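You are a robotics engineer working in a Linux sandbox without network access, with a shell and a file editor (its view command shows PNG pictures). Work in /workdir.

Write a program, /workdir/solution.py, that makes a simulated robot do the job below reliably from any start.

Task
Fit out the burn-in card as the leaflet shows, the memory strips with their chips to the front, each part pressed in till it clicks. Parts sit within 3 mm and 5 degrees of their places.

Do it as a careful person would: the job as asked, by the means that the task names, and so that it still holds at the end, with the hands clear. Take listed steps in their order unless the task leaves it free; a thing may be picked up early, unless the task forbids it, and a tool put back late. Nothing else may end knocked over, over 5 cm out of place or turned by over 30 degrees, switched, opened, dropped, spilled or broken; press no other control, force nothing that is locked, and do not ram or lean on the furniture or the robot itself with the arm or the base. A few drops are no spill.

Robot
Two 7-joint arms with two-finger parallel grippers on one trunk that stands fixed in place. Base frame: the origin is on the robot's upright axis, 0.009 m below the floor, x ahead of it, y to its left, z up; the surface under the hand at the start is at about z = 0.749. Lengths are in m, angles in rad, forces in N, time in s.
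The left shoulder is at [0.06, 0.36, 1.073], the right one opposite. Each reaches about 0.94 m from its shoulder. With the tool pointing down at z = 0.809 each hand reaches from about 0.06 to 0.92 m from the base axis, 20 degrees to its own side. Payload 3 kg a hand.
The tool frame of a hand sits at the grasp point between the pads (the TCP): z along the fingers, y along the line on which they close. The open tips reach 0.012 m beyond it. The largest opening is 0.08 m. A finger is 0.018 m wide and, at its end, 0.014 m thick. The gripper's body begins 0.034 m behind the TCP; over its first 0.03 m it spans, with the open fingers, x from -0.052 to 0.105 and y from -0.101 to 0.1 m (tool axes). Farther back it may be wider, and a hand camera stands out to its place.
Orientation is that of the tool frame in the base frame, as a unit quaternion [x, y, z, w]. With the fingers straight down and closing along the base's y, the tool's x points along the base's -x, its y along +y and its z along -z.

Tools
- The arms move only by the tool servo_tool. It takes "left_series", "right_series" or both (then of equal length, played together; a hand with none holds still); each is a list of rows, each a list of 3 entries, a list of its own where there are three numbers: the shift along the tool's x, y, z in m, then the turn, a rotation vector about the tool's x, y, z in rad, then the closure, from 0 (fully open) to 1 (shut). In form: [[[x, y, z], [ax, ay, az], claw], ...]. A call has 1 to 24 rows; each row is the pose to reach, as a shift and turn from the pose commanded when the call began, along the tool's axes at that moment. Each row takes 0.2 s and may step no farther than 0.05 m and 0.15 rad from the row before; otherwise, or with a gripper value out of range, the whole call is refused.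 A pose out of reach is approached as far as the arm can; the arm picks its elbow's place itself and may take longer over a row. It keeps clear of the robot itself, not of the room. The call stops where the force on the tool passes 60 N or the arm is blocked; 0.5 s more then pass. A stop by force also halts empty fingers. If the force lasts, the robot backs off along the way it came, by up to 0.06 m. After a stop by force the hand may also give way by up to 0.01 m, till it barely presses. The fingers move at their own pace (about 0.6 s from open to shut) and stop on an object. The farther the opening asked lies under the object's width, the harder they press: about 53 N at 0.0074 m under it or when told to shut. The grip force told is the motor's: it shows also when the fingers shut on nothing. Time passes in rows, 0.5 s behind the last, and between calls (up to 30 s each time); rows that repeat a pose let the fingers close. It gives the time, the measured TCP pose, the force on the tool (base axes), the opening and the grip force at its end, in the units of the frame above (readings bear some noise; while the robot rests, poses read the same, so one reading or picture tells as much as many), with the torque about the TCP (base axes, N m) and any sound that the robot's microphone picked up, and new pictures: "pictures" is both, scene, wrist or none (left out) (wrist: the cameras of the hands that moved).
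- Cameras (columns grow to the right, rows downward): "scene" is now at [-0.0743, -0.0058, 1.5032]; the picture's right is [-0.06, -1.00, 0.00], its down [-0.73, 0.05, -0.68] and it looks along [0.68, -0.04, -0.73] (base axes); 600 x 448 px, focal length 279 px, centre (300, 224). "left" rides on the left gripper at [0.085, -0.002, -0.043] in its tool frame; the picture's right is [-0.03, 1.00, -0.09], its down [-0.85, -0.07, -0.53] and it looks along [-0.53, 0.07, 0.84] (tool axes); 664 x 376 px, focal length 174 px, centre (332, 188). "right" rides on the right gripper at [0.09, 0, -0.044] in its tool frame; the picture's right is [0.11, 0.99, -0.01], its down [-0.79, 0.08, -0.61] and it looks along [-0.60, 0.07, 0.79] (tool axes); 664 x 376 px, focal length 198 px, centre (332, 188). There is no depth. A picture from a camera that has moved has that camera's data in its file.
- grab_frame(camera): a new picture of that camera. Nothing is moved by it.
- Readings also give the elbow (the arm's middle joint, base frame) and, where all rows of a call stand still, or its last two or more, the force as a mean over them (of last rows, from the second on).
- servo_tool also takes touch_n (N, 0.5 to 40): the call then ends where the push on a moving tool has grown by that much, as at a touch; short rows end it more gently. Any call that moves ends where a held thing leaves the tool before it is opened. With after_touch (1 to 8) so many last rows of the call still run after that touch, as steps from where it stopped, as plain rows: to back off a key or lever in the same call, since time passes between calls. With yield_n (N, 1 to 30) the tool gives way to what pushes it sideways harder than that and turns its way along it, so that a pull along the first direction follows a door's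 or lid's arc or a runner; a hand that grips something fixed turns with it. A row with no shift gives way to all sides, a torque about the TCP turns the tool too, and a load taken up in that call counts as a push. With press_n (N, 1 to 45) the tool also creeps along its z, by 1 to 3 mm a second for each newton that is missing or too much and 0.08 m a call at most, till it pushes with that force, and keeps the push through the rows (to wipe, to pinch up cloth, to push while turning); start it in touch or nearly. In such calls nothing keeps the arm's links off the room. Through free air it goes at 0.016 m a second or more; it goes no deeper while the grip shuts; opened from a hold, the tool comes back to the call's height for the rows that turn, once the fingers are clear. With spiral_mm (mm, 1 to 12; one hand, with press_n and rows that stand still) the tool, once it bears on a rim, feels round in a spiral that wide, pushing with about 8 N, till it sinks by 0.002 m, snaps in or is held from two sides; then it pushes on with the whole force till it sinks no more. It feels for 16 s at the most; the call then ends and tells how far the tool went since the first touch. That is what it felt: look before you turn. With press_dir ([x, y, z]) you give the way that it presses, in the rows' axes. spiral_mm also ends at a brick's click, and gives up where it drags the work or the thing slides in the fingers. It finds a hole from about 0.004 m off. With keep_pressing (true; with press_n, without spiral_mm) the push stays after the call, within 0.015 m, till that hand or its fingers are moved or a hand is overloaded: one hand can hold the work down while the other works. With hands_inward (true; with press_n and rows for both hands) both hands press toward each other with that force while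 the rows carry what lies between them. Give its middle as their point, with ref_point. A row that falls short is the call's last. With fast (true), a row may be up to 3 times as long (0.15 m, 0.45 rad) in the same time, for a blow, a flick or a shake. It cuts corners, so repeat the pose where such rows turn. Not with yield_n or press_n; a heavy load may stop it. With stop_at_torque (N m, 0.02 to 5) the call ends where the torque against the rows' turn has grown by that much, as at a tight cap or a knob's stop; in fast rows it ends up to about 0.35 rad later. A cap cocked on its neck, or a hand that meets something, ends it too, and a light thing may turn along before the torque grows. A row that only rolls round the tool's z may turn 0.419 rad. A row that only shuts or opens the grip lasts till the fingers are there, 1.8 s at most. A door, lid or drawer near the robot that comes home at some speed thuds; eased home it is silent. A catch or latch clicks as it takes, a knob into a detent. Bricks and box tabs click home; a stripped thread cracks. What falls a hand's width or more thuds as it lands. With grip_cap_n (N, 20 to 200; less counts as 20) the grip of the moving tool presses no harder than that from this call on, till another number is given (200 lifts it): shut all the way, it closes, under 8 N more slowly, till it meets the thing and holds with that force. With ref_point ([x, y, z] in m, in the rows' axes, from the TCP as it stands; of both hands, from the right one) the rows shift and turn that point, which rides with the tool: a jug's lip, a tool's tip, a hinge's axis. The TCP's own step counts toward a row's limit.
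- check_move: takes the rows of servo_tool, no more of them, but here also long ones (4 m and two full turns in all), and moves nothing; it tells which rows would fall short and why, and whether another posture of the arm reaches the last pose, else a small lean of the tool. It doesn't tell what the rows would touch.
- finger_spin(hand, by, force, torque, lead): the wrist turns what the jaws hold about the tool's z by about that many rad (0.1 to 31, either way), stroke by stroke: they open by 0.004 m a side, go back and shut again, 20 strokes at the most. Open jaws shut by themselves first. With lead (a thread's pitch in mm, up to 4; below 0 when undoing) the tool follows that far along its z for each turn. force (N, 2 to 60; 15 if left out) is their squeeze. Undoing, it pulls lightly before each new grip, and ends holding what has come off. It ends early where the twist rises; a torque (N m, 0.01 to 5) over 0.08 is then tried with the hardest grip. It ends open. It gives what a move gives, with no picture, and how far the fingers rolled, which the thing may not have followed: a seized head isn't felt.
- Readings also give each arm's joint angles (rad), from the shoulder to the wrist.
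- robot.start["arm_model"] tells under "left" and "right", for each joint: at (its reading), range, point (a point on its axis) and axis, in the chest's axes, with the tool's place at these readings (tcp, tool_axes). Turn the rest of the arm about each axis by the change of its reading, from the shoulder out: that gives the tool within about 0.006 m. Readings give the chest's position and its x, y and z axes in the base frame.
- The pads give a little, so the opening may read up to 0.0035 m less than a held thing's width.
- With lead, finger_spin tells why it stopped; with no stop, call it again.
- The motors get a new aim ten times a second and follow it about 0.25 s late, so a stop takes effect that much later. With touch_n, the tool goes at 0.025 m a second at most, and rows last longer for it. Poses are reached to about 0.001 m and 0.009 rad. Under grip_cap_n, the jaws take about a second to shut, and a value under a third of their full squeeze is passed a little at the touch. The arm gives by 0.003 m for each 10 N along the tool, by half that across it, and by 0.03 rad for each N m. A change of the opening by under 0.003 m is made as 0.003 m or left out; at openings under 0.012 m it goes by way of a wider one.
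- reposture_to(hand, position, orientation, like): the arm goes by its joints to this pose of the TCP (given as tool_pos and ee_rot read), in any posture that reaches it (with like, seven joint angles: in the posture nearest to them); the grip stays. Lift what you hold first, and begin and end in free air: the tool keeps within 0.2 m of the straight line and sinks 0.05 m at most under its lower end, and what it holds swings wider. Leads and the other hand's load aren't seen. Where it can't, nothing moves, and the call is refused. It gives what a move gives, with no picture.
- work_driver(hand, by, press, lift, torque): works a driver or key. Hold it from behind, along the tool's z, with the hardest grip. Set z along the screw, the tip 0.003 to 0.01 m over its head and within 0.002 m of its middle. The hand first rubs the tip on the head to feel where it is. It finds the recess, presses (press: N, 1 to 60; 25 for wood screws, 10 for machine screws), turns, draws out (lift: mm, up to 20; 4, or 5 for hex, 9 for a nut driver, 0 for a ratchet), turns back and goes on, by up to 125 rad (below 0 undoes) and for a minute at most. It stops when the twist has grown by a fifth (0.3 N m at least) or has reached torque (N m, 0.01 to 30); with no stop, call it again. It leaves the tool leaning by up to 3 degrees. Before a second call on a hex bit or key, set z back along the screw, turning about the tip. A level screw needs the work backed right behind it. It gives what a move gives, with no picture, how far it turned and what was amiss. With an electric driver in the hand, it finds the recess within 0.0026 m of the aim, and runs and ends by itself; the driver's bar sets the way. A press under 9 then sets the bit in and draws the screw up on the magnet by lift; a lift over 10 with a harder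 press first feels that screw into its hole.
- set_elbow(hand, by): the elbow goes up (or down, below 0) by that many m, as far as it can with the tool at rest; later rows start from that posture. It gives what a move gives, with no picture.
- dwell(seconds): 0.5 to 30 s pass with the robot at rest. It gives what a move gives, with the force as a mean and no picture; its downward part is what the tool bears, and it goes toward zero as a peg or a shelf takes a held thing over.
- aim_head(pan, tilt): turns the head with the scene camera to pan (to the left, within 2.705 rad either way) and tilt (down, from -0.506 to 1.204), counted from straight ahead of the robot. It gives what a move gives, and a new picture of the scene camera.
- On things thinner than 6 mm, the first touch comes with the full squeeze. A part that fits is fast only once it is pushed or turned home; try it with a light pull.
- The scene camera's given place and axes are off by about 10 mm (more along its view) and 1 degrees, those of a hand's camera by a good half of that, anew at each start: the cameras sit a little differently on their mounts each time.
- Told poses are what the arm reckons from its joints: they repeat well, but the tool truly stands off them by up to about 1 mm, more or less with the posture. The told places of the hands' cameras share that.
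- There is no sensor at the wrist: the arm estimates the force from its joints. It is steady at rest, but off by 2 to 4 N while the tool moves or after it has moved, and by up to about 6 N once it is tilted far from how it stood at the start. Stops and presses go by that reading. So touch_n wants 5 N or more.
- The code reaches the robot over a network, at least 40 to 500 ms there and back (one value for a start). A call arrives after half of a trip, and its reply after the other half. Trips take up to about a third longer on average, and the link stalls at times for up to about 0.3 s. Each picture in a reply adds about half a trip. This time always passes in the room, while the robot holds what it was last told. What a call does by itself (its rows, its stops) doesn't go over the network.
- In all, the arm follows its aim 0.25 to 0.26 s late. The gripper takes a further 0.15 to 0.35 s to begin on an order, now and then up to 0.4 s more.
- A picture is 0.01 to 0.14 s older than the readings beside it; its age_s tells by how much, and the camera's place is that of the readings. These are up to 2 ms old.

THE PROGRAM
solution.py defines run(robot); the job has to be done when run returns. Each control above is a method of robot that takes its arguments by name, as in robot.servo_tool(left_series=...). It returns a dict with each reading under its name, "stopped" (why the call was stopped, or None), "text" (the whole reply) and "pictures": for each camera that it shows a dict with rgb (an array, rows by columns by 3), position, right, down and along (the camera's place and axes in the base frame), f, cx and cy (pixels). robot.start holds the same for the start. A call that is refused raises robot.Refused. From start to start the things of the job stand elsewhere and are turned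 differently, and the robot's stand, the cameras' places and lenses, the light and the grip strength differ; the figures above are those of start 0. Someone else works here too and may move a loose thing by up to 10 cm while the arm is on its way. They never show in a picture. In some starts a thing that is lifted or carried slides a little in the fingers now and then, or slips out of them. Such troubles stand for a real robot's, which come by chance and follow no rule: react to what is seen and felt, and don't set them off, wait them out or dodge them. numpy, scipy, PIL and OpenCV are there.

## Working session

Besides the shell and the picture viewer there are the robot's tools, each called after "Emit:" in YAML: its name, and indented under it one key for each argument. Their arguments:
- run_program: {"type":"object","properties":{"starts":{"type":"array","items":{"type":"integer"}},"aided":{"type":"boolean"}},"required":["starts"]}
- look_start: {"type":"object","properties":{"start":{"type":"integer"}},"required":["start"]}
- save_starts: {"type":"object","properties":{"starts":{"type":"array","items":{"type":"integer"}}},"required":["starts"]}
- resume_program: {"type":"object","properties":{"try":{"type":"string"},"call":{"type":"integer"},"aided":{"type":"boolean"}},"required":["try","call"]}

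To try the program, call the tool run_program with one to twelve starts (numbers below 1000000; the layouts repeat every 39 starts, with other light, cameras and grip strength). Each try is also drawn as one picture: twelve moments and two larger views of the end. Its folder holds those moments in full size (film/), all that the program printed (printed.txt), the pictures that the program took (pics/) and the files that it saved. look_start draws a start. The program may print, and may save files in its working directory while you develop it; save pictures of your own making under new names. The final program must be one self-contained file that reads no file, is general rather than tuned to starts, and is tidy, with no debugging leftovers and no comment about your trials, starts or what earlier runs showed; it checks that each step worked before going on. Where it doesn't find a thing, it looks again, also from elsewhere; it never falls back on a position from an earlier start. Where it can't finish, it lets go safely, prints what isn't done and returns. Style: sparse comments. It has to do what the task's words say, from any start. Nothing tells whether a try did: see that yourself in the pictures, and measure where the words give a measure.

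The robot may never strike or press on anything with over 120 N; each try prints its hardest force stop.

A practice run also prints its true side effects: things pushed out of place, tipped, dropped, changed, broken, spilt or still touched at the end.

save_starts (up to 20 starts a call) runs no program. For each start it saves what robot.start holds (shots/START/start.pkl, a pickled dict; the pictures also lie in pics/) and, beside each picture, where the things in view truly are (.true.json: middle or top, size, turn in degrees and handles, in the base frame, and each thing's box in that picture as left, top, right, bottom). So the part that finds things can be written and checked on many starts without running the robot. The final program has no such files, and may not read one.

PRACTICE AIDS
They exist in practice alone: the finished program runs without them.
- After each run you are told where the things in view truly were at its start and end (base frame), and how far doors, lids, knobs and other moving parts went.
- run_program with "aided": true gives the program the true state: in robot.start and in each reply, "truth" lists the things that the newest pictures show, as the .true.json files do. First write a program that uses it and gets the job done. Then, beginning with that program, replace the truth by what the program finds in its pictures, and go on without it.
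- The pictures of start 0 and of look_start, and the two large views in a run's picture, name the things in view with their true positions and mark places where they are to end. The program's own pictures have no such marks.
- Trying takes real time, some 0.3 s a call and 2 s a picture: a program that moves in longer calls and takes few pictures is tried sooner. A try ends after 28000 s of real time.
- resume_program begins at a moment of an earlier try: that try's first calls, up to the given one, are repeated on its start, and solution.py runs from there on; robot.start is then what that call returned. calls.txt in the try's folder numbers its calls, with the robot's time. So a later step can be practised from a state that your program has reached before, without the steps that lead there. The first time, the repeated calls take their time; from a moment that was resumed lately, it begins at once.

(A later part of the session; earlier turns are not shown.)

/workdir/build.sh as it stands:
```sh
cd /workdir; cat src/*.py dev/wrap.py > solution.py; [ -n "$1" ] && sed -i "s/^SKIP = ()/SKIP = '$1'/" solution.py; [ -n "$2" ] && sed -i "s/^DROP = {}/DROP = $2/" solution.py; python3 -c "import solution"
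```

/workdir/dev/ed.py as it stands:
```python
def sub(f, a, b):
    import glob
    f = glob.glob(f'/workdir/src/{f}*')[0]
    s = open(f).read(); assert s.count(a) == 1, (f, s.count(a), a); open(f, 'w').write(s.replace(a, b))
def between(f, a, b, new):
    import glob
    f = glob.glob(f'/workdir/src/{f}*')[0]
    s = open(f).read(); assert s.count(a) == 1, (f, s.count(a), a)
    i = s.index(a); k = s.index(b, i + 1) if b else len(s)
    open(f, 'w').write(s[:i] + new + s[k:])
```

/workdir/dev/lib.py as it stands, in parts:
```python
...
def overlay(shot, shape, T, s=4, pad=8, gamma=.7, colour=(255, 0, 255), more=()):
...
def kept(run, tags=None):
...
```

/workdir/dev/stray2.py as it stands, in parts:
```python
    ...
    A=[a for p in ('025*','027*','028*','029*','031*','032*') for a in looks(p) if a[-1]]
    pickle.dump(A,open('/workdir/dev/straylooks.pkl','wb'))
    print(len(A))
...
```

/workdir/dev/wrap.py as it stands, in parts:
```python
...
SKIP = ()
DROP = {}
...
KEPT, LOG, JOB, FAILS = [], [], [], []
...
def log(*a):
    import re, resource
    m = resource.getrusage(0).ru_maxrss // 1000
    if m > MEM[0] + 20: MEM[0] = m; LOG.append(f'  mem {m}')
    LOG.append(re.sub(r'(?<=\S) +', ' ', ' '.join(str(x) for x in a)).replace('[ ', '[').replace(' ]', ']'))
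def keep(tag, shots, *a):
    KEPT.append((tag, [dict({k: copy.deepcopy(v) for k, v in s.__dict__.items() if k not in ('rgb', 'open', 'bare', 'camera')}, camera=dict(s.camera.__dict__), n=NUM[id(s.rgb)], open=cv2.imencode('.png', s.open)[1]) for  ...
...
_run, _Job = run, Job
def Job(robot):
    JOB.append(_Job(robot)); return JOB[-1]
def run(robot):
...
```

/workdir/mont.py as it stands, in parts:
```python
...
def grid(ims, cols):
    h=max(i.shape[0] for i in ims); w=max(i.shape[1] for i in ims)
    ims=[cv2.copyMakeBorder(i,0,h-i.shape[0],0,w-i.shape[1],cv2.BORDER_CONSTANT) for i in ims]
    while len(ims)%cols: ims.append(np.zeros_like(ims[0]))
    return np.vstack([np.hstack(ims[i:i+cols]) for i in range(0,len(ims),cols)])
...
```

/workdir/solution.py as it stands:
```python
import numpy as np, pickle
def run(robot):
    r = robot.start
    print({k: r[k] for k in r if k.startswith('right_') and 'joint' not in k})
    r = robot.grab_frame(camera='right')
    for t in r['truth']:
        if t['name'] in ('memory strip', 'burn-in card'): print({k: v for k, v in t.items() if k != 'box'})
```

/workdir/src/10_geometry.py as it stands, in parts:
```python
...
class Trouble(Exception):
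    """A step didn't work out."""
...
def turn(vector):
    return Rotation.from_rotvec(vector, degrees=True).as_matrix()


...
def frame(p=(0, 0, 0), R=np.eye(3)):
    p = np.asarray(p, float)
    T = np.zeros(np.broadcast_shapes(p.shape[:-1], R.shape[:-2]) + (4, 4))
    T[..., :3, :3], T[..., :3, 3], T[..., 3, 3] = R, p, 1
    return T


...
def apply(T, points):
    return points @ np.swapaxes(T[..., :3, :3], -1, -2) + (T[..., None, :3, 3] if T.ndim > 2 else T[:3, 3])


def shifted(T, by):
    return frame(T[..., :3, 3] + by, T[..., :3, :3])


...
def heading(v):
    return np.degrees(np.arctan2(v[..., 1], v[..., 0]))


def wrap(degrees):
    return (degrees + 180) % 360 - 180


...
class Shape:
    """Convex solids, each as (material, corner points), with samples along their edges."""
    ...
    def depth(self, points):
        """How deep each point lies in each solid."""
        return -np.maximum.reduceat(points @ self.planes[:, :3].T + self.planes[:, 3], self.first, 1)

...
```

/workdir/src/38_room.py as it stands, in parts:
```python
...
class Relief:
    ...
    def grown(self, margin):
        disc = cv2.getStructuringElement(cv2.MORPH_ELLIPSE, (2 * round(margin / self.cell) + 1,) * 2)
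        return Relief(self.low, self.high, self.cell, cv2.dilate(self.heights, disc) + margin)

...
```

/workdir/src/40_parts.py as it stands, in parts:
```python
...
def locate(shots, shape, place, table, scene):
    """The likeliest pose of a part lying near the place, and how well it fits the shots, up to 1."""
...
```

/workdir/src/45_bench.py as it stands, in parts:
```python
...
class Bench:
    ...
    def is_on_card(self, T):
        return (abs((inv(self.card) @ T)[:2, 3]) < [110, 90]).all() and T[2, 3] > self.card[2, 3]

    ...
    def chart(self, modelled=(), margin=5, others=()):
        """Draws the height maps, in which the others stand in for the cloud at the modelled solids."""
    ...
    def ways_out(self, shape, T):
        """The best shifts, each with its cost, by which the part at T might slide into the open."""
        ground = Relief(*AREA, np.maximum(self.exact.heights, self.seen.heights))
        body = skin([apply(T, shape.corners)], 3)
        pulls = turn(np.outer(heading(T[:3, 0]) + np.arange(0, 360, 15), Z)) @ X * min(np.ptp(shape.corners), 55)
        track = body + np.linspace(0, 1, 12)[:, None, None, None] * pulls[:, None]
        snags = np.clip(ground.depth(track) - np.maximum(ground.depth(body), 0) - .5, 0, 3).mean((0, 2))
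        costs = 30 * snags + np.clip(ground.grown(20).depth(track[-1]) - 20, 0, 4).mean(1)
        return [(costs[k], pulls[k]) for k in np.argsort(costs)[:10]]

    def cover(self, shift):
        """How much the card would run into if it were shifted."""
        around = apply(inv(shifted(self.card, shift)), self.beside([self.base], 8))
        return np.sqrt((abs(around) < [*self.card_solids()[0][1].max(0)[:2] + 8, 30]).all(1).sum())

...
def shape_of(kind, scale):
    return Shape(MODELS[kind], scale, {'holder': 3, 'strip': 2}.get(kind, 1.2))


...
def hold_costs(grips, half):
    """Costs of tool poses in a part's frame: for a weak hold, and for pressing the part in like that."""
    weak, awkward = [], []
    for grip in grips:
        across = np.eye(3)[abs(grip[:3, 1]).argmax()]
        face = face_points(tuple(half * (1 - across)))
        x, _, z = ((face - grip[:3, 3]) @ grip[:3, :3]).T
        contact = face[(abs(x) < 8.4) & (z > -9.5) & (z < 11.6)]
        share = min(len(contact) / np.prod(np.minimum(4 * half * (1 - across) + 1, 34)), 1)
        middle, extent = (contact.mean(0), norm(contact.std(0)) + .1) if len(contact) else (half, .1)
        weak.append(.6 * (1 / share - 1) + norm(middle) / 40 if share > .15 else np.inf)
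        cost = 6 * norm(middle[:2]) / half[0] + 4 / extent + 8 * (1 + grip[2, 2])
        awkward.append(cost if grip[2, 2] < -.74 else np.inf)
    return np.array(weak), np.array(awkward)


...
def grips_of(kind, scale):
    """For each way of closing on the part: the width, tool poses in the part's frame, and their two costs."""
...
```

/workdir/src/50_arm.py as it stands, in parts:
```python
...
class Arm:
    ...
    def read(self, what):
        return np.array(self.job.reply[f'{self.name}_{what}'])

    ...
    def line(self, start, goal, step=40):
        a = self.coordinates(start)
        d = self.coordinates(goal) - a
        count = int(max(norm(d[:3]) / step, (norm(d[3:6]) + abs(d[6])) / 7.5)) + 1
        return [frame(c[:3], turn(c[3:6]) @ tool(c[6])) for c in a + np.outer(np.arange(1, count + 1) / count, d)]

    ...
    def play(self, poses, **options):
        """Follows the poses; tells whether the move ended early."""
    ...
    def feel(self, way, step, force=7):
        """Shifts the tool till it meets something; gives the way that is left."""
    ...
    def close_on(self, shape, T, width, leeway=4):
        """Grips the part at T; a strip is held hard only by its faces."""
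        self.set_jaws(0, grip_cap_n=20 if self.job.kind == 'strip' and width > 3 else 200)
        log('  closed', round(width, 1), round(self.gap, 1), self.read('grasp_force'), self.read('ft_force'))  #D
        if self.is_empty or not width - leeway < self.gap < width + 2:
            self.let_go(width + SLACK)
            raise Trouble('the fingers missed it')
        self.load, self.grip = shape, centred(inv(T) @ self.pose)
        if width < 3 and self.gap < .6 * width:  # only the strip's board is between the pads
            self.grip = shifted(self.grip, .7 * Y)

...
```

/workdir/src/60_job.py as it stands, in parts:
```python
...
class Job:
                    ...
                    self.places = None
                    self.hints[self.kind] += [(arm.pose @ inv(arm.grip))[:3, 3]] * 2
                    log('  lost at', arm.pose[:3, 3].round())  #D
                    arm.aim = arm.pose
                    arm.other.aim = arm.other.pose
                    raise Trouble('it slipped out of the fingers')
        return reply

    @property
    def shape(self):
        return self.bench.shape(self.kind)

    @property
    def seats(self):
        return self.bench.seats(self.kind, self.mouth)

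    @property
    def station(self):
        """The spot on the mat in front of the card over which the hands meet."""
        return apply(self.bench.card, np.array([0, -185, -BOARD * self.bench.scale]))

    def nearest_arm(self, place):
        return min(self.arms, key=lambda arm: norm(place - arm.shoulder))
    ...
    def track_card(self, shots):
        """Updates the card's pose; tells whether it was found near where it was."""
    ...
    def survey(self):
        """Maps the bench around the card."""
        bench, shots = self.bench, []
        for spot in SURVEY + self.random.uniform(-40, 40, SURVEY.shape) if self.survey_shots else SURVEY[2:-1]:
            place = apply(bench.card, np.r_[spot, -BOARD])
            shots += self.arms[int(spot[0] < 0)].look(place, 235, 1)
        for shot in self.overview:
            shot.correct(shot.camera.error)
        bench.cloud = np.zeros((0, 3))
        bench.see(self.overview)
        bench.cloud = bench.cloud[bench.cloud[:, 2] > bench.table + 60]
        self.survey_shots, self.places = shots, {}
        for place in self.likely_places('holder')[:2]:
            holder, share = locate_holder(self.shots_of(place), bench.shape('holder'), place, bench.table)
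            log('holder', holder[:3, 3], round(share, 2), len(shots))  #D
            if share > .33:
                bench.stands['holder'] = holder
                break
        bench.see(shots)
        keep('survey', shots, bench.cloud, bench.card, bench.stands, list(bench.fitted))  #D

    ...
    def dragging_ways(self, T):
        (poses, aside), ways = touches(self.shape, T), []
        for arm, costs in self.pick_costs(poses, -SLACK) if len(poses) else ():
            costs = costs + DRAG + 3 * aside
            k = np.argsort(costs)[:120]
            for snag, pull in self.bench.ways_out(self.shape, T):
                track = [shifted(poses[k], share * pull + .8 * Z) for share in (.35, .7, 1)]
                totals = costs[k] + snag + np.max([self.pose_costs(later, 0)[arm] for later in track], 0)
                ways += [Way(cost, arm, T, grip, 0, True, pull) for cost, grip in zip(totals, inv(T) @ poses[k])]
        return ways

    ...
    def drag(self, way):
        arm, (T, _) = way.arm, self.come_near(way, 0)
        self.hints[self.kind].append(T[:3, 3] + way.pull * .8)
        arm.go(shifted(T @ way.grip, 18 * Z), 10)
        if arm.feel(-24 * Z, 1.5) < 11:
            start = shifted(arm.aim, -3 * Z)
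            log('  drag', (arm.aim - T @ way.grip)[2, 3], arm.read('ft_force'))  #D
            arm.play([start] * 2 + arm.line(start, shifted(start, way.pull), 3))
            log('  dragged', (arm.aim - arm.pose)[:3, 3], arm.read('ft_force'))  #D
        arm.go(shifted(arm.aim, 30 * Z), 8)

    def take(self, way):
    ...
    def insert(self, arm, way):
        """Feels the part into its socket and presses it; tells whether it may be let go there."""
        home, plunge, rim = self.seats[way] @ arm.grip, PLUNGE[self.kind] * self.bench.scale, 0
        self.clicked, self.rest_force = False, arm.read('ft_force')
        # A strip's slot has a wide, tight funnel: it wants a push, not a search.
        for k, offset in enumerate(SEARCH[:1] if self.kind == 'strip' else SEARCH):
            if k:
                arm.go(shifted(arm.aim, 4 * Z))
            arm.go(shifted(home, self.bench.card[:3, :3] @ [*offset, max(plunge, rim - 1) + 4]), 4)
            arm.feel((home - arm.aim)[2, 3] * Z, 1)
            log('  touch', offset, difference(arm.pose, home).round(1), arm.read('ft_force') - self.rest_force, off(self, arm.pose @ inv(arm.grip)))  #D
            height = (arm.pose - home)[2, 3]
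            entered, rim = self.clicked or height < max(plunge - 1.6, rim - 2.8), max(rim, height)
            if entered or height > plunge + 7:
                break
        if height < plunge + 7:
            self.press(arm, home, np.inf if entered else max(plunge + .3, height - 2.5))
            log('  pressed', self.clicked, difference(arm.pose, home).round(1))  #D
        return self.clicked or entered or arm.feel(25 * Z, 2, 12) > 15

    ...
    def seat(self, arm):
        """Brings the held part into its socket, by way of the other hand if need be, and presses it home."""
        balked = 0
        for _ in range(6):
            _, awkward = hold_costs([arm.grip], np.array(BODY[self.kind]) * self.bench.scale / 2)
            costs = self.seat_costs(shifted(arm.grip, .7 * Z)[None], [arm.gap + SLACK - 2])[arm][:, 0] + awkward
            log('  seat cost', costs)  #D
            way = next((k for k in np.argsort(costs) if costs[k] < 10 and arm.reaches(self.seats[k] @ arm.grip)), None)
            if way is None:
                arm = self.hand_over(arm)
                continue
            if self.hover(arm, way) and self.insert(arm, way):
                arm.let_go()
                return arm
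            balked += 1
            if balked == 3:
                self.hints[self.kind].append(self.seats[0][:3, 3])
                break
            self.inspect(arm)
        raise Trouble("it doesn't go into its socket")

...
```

```bash
cd /workdir && cat > /tmp/e.py <<'E'
import sys; sys.path.insert(0,'/workdir/dev')
from ed import *
sub('45',"""        cost = 6 * norm(middle[:2]) / half[0] + 4 / extent + 8 * (1 + grip[2, 2])
        awkward.append(cost if grip[2, 2] < -.74 else np.inf)""",
"""        shallow = max(middle[2] / half[2] - .62, 0) * (half[1] < 1.5)  # a strip that is held above its chips leans
        cost = 6 * norm(middle[:2]) / half[0] + 4 / extent + 8 * (1 + grip[2, 2]) + 10 * shallow
        awkward.append(cost if grip[2, 2] < -.74 and shallow < .17 else np.inf)""")
between('45',"        pulls = turn(np.outer(heading(T[:3, 0])","    def cover(self",
"""        lengths = (16, 32, 55) if shape.is_long and self.is_on_card(T) else [min(np.ptp(shape.corners), 55)]
        ways = turn(np.outer(heading(T[:3, 0]) + np.arange(0, 360, 15), Z)) @ X
        pulls = np.vstack([ways * length for length in lengths])
        track = body + np.linspace(0, 1, 12)[:, None, None, None] * pulls[:, None]
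        snags = np.clip(ground.depth(track) - np.maximum(ground.depth(body), 0) - .5, 0, 3).mean((0, 2))
        costs = 30 * snags + np.clip(ground.grown(20).depth(track[-1]) - 20, 0, 4).mean(1) + norm(pulls, axis=1) / 30
        slope, best = T[:3, 2] * np.sign(T[2, 2]), [(costs[k], pulls[k]) for k in np.argsort(costs)[:10]]
        if shape.is_long and self.is_on_card(T) and .25 < slope[2] < .6:  # a ramp on a slot: draw it up till it tips flat
            best.append((3, slope * [9, 9, -11]))
        return best

""")
sub('50',"""    @property
    def elbow_swing(self):""","""    @property
    def holds_by_rim(self):
        \"\"\"Tells whether only a strip's board is between the pads, and none of its chips.\"\"\"
        return self.gap + self.read('grasp_force') / 50 < 2

    @property
    def elbow_swing(self):""")
sub('50',"        if width < 3 and self.gap < .6 * width:  # only the strip's board is between the pads\n","        if width < 3 and self.holds_by_rim:\n")
sub('60',"            if way is None:\n","            if way is None or arm.holds_by_rim:\n")
sub('60',"return self.clicked or entered or arm.feel(25 * Z, 2, 12) > 15","return self.clicked or (entered and self.kind != 'strip') or arm.feel(25 * Z, 2, 12) > 15")
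sub('60',"""            bench.see(shots)
            keep('look'""","""            if bench.is_on_card(frame(place + 20 * Z)) and not self.track_card(shots[::2]):
                raise Trouble('the card was moved')
            bench.see(shots)
            keep('look'""")
sub('60',"""                totals = costs[k] + snag + np.max(""","""                snag += self.random.uniform(0, len(self.failed))
                totals = costs[k] + snag + np.max(""")
sub('60',"""            start = shifted(arm.aim, -3 * Z)
            log('  drag', (arm.aim - T @ way.grip)[2, 3], arm.read('ft_force'))  #D
            arm.play([start] * 2 + arm.line(start, shifted(start, way.pull), 3))
            log('  dragged', (arm.aim - arm.pose)[:3, 3], arm.read('ft_force'))  #D
""","""            log('  drag', (arm.aim - T @ way.grip)[2, 3], arm.read('ft_force'))  #D
            arm.go(shifted(arm.aim, -3 * Z))
            arm.feel(way.pull, 2, 11)
            log('  dragged', (arm.pose - T @ way.grip)[:3, 3], arm.read('ft_force'))  #D
""")
E
python3 /tmp/e.py; python3 - <<'E'
f='/workdir/dev/wrap.py'; s=open(f).read()
s=s.replace("""    JOB.append(_Job(robot)); return JOB[-1]""","""    j = _Job(robot); JOB.append(j)
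    if DROP.get('preset'):
        up, fit = j.set_up, j.fit
        so = [(k, m) for k, ms in STEPS for m in ms][:DROP['preset']]
        def set_up():
            up(); b = j.bench; b.fitted = [(k, inv(b.card) @ b.seats(k, m)[0]) for k, m in so]; b.chart()
            j.hints['strip'].append(apply(b.card, np.array([-22, 20, 20])))
        j.set_up, j.make_room, j.fit = set_up, lambda: 0, lambda: (j.kind, j.mouth) in so or fit()
    if SKIP:
        bf = j.bring_forward; j.bring_forward = lambda: j.kind in SKIP or bf()
    return j""")
open(f,'w').write(s)
E
bash build.sh "relay fuse flash sink link" "{'preset':2}"; cd dev; python3 - <<'E'
from sim import *
for sc in (.94,1.):
    w,g,weak,awk=grips_of('strip',sc)[0]
    k=np.flatnonzero((g[:,2,2]<-.85)&(abs(g[:,0,3])<7)&(g[:,1,1]>0)&(g[:,0,2]>=-.001)&(g[:,2,3]>13))
    print(sorted((round(g[i,2,3],1).item(),round(np.degrees(np.arccos(-g[i,2,2].clip(-1,1)))),round(awk[i],1).item()) for i in k))
E
```

```text
[(13.5, 10, 0.9), (13.6, 20, 1.5), (13.7, 0, 0.7), (13.7, 30, 2.2), (13.9, 20, 1.8), (14.3, 10, 1.0), (14.5, 0, 0.7), (14.7, 30, 2.5), (15.0, 20, 1.8), (15.4, 20, 2.2), (15.8, 10, 1.4), (16.0, 0, 1.1), (16.1, 30, 2.9), (16.3, 20, 2.5), (16.9, 30, 3.2), (17.0, 20, 2.7), (17.6, 30, 3.4), (17.9, 20, 2.9), (18.5, 20, 3.2), (18.7, 10, 2.5), (18.9, 30, 3.7), (19.0, 0, 2.2), (20.4, 10, inf), (21.3, 20, inf), (21.5, 30, inf)]
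[(13.5, 10, 0.9), (13.6, 20, 1.5), (13.7, 0, 0.6), (13.7, 30, 2.1), (13.9, 20, 1.7), (14.3, 10, 0.9), (14.5, 0, 0.6), (14.7, 30, 2.4), (15.0, 20, 1.7), (15.4, 20, 2.0), (15.8, 10, 1.3), (16.0, 0, 1.0), (16.1, 30, 2.8), (16.3, 20, 2.3), (16.9, 30, 3.0), (17.0, 20, 2.5), (17.6, 30, 3.2), (17.9, 20, 2.7), (18.5, 20, 3.0), (18.7, 10, 2.4), (18.9, 30, 3.6), (19.0, 0, 2.0), (20.4, 10, inf), (21.3, 20, inf), (21.5, 30, inf)]
```

Emit:
resume_program:
  try: "038_start30"
  call: 657
  aided: true

```text
start 30: the program ran to its end; ended at 2648 s after 860 calls; force stops 0; side effects: none; picture: runs/040_start30/film.png
truly, at the start (base frame, m): memory strip middle [0.611, 0.141, 0.756], turned -24.0 degrees; memory strip middle [0.602, 0.122, 0.756], turned 156.0 degrees; memory strip middle [0.593, 0.102, 0.756], turned 156.0 degrees; memory strip middle [0.584, 0.082, 0.756], turned 156.0 degrees; flash carrier middle [0.749, -0.378, 0.747], turned 79.0 degrees; flash carrier middle [0.715, 0.101, 0.747], turned -114.0 degrees; heat sink middle [0.453, -0.057, 0.747], turned 98.0 degrees; orange relay middle [0.56, -0.244, 0.749], turned 162.0 degrees; blade fuse middle [0.56, -0.333, 0.738], turned -4.0 degrees; bias link middle [0.67, -0.275, 0.747], turned -41.0 degrees; bias link middle [0.418, -0.343, 0.741], turned -136.0 degrees; plug holder middle [0.593, -0.268, 0.744], turned -92.0 degrees; scorched contact block middle [0.537, -0.446, 0.75], turned -97.0 degrees; cube sensor middle [0.627, 0.219, 0.753], turned -97.0 degrees; round sensor middle [0.633, 0.269, 0.759], turned -97.0 degrees; spare part pad middle [0.537, -0.446, 0.739], turned -97.0 degrees
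truly, at the end (base frame, m): memory strip middle [0.637, -0.076, 0.757], turned -96.0 degrees; memory strip middle [0.602, 0.124, 0.756], turned 157.0 degrees; memory strip middle [0.667, -0.077, 0.765], turned -96.0 degrees; memory strip middle [0.69, -0.08, 0.765], turned -96.0 degrees; flash carrier middle [0.749, -0.378, 0.747], turned 79.0 degrees; flash carrier middle [0.715, 0.101, 0.747], turned -114.0 degrees; heat sink middle [0.453, -0.057, 0.747], turned 98.0 degrees; orange relay middle [0.56, -0.244, 0.749], turned 162.0 degrees; blade fuse middle [0.56, -0.333, 0.738], turned -4.0 degrees; blade fuse middle [0.477, -0.312, 0.738], turned -96.0 degrees; bias link middle [0.67, -0.275, 0.747], turned -41.0 degrees; bias link middle [0.418, -0.343, 0.741], turned -136.0 degrees; socket thumb nut middle [0.597, -0.608, 0.797], turned -118.0 degrees; scorched contact block middle [0.537, -0.446, 0.75], turned -97.0 degrees; spare part pad middle [0.537, -0.446, 0.739], turned -97.0 degrees; pressure plate middle [0.58, -0.64, 0.785], turned -118.0 degrees
fitted 2 calls 860 pics 212 mem 598 cpu 194 ['it had to be drawn into the open first', 'it had to be drawn into the open first', 'it had to be drawn into the open first', 'it had to be drawn into the open first', 'it had to be drawn into the open first', 'it had to be drawn into the open first', 'it had to be drawn into the open first', 'it had to be drawn into the open first']
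```

```bash
cd /workdir && grep -v "mem\|reposture\|   ->" runs/040_start30/log.txt | cut -c1-170 | sed -n 5,60p
```

```text
strip (-22, 70, 8.1) t 1180.4
relay (83, 60, 7.3) t 1180.4
fuse (83, 22, 7.8) t 1180.4
flash (-76, -52, 7.3) t 1180.4
sink (24, -52, 5.9) t 1180.4
link (77, -36, 9.5) t 1180.4
strip (-22, 70, 8.1) t 1180.4
strip (-22, 45, 8.1) t 1180.4
strip (-22, 20, 8.1) t 1180.4
holder [592.1 -269.09 737.13] 0.4 22
  track [-0.25 -0.1 -0.19 -0.1] [0.51 0.51 0.49 0.51]
  strip [-2.5 -0.4 3.5 -0. -0. -0.7] 0.44 off [-12. 3.9 0.4] yaw -179 tilt 122/0
  rack [638.06 -77.49] 0.26
  locate [637.57 -73.81 756.75] 0.64 off [0.5 -1.2 0.2] yaw 0 tilt 122/115
  pick left 22.1 rough [2.32 -15.83 0.] w 0 tilt 0 grip [-2. 3. 26.33] off [-12. 3.9 0.4] yaw -179 tilt 122/0
  confirm [0.76 -0.57 0.09 0.19] 0.24
  drag -6.0 [0.4 -1.2 4.1]
  dragged [2.13 -5.89 -4.61] [1.1 -0.3 4.]
TROUBLE it had to be drawn into the open first
strip (-22, 20, 8.1) t 1351.1
  track [0.19 0.11 0.32 0.03] [0.52 0.52 0.52 0.52]
  strip [-4.6 -0.9 3.5 0. -0. -0.] 0.42 off [-12. 4.9 0.4] yaw -180 tilt 122/0
  rack [638.23 -78.72] 0.26
  locate [637.58 -73.57 756.8] 0.61 off [0.5 -1.4 0.1] yaw 0 tilt 122/115
  pick left 23.4 rough [-1.68 -15.91 0.] w 0 tilt 0 grip [-2. 3. 26.33] off [-12. 4.9 0.4] yaw -180 tilt 122/0
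  confirm [-0.15 -0.15 0. -0.18] 0.35
  drag -6.0 [1.3 -1.8 4.6]
  dragged [1.73 -14.58 -4.54] [3.4 1.7 8.2]
TROUBLE it had to be drawn into the open first
strip (-22, 20, 8.1) t 1426.6
  track [-0.26 0.06 -0.24 0.04] [0.51 0.51 0.5 0.51]
  strip [-1.8 -0.7 3.5 -0. -0. 0.3] 0.5 off [-12. 3.5 0.4] yaw -180 tilt 122/0
  rack [638.08 -77.11] 0.28
  locate [637.49 -73.67 756.89] 0.64 off [0.5 -1.3 0.] yaw 0 tilt 122/115
  pick left 23.7 rough [2.37 -15.82 0.] w 0 tilt 0 grip [-2. 6. 26.33] off [-12. 3.5 0.4] yaw -180 tilt 122/0
  confirm [0.8 0.71 0.02 0.11] 0.35
  drag -6.0 [-0.8 -1. 4.7]
  dragged [2.08 -8.68 -4.61] [0.1 0.3 3.9]
TROUBLE it had to be drawn into the open first
strip (-22, 20, 8.1) t 1500.9
  track [0.2 -0.08 0.01 -0.05] [0.51 0.51 0.51 0.51]
  strip [-0.4 0.2 3.5 -0. 0. -0.1] 0.33 off [-11.2 2.1 0.4] yaw -180 tilt 122/0
  rack [659.67 -78.04] 0.3
  locate [637.57 -74.16 756.82] 0.64 off [0.5 -0.8 0.1] yaw 0 tilt 122/115
  pick left 24.4 rough [-3.5 -31.81 0.] w 0 tilt 0 grip [-2.12 13.77 -16.44] off [0.5 -0.8 0.1] yaw 0 tilt 122/115
  confirm [0.19 -0.16 -0.04 -1.21] 0.47
  drag 2.1952074733015934 [1. -0.6 1.4]
  dragged [-2.6 -28.63 2.] [-1. 0.4 4.3]
TROUBLE it had to be drawn into the open first
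strip (-22, 20, 8.1) t 1585.7
  track [-0.07 -0.06 0.11 0.04] [0.5 0.51 0.51 0.51]
  strip [-0.3 0.2 3.5 -0. 0. 0.1] 0.35 off [-12. 1.4 0.4] yaw -179 tilt 122/0
  rack [637.91 -77.04] 0.29
  locate [637.33 -75.96 757.38] 0.61 off [-0.3 -1. -0.5] yaw 0 tilt 122/116
  pick left 24.6 rough [8.01 -0.89 -4.89] w 0 tilt 0 grip [-22.21 15.08 -14.18] off [-0.3 -1. -0.5] yaw 0 tilt 122/116
  confirm [0.46 -0.24 0.01 0.27] 0.42
```

```bash
cd /workdir && grep -v "mem\|reposture\|   ->\|rack\|track\|TROUBLE it had\|confirm" runs/040_start30/log.txt | cut -c1-130 | sed -n 42,100p; cd dev; python3 - <<'E'
from sim import *
scale,K=kept('/workdir/runs/040_start30',['look','confirm'])
ims=[]
sh=shape_of('strip',scale)
for n in (8,10):
    S,kind,place,table,known=K[n]
    T,share=locate(S,sh,place,table,Shape(known,spacing=4))
    ims+=[overlay(s,sh,T,2,20,colour=None)[:330,:420] for s in S[::2]]
wr('a.png',grid(ims,3))
E
```

```text
  drag 0.9627611842390706 [1.5 -1.7 0.3]
  dragged [2.42 -0.87 0.86] [0.1 -0.5 3.1]
strip (-22, 20, 8.1) t 1666.1
  strip [-0.4 -0.6 3.5 -0. -0. -0.4] 0.51 off [-13.1 1.8 0.4] yaw -180 tilt 122/0
  locate [637.35 -76.47 756.64] 0.64 off [-0.3 -0.5 0.3] yaw 0 tilt 122/115
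  pick left 25.4 rough [9.48 12.89 0.] w 0 tilt 0 grip [-22. 6. 26.33] off [-13.1 1.8 0.4] yaw -180 tilt 122/0
  drag -6.0 [-0.2 -0.7 4.4]
  dragged [6.15 6.92 -4.46] [0.6 -1.7 4.3]
strip (-22, 20, 8.1) t 1745.8
  strip [2.4 0.4 3.4 -0. -0. -0.4] 0.38 off [-11.6 -1.8 0.5] yaw -180 tilt 122/0
  locate [637.02 -76.15 756.88] 0.64 off [1. -0.9 0.] yaw 0 tilt 122/117
  pick left 25.1 rough [7.98 -0.91 -4.97] w 0 tilt 0 grip [-22.31 16.29 -11.62] off [1. -0.9 0.] yaw 0 tilt 122/117
  drag 1.290434524082798 [-0.1 -0.1 2.3]
  dragged [1.91 -0.69 1.19] [0.1 -0.2 3.6]
strip (-22, 20, 8.1) t 1825.6
  strip [0.9 0. 3.5 -0. -0. 0.] 0.34 off [-11.4 -0.4 0.4] yaw 180 tilt 122/0
  locate [637.25 -76.66 757.67] 0.62 off [0.8 -0.3 -0.8] yaw 0 tilt 122/120
  pick left 25.6 rough [2.41 -15.82 0.] w 0 tilt 0 grip [-42.16 11.82 -20.62] off [0.8 -0.3 -0.8] yaw 0 tilt 122/120
  drag -0.02030766341704293 [-0.2 -3.1 2.4]
  dragged [2.42 -11.34 -0.02] [0.1 -1.6 3.2]
strip (-22, 20, 8.1) t 1910.1
  strip [-4.4 -0.7 3.5 -0. -0. 0.5] 0.5 off [-12.8 4.9 0.4] yaw -180 tilt 122/0
  locate [637.53 -75.92 756.59] 0.61 off [-0.5 -1.1 0.3] yaw 0 tilt 122/115
  pick left 26.3 rough [5.8 14.91 0.] w 0 tilt 0 grip [-22. 6. 26.33] off [-12.8 4.9 0.4] yaw -180 tilt 122/0
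  drag -6.0 [-0.8 -1.4 3.8]
  dragged [4.63 10.35 -4.63] [-1.1 -5.6 12.5]
strip (-22, -5, 8.1) t 1994.9
  strip [-1.8 0.8 3.5 -0. 0. 179.8] 0.41 off [-12.7 -1.2 0.4] yaw -180 tilt 122/0
  locate [637.47 -74.51 756.66] 0.64 off [0.6 -1.5 0.3] yaw 0 tilt 122/116
  pick left 22.2 rough [2.45 -15.81 0.] w 0 tilt 0 grip [-2. 3. 26.33] off [-12.7 -1.2 0.4] yaw -180 tilt 122/0
  drag -6.0 [0.2 -1.4 4.8]
  dragged [1.86 -8.39 -4.6] [1.5 -2.6 3.8]
strip (-22, -5, 8.1) t 2072.5
  strip [0.5 0.7 3.5 -0. -0. 179.9] 0.39 off [-12.3 1.6 0.4] yaw -180 tilt 122/0
  locate [637.45 -74.55 756.71] 0.64 off [0.6 -1.5 0.2] yaw 0 tilt 122/115
  pick left 23.5 rough [8.08 -0.91 -4.72] w 0 tilt 0 grip [-2.09 16.31 -11.08] off [0.6 -1.5 0.2] yaw 0 tilt 122/115
  drag 2.1906664576765706 [0.8 0.4 0.5]
  dragged [1.68 -0.89 2.29] [1.2 0.9 4.1]
strip (-22, -5, 8.1) t 2151.3
  strip [0.1 -0.6 3.5 -0. -0. -0.3] 0.48 off [-12.3 0.8 0.4] yaw -180 tilt 122/0
  locate [637.44 -74.96 756.79] 0.63 off [0.6 -1. 0.1] yaw 0 tilt 122/115
  pick right 24.2 rough [2.42 -15.82 0.] w 0 tilt 0 grip [-2. 6. 26.33] off [-12.3 0.8 0.4] yaw -180 tilt 122/0
  drag -6.0 [0.7 -0.2 1.2]
  dragged [4.29 -14.32 -5.25] [-0.3 1.4 6.8]
strip (-22, -5, 8.1) t 2222.0
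  strip [-3. -0.6 3.5 -0. -0. -0.3] 0.48 off [-11.7 4.2 0.4] yaw -180 tilt 122/0
  locate [637.28 -75.43 756.87] 0.59 off [0.8 -1.6 0.] yaw 0 tilt 122/116
  pick right 23.8 rough [2.42 -15.82 0.] w 0 tilt 0 grip [-2. 6. 26.33] off [-11.7 4.2 0.4] yaw -180 tilt 122/0
  drag -6.0 [0.4 -1.1 0.3]
  dragged [3.42 -12.78 -5.06] [-0.4 3.9 6.1]
strip (-22, -5, 8.1) t 2281.8
  strip [2.5 1. 3.5 0. 0. -180.] 0.44 off [-13.1 3.1 0.4] yaw 180 tilt 122/0
  locate [637.33 -75.73 756.89] 0.65 off [-0.3 -1.3 0.] yaw 0 tilt 122/115
  pick left 24.2 rough [5.73 14.94 0.] w 0 tilt 0 grip [-22. 3. 26.33] off [-13.1 3.1 0.4] yaw 180 tilt 122/0
  drag -6.0 [0. 0.7 3.7]
  dragged [3.75 10.08 -4.42] [-2.5 1.1 4.2]
strip (-22, -5, 8.1) t 2351.8
  strip [-2.8 -0.6 3.5 -0. -0. -0.5] 0.5 off [-11.9 3.6 0.4] yaw -179 tilt 122/0
  locate [637.13 -76.26 757.77] 0.63 off [0.9 -0.7 -0.9] yaw 0 tilt 122/119
```

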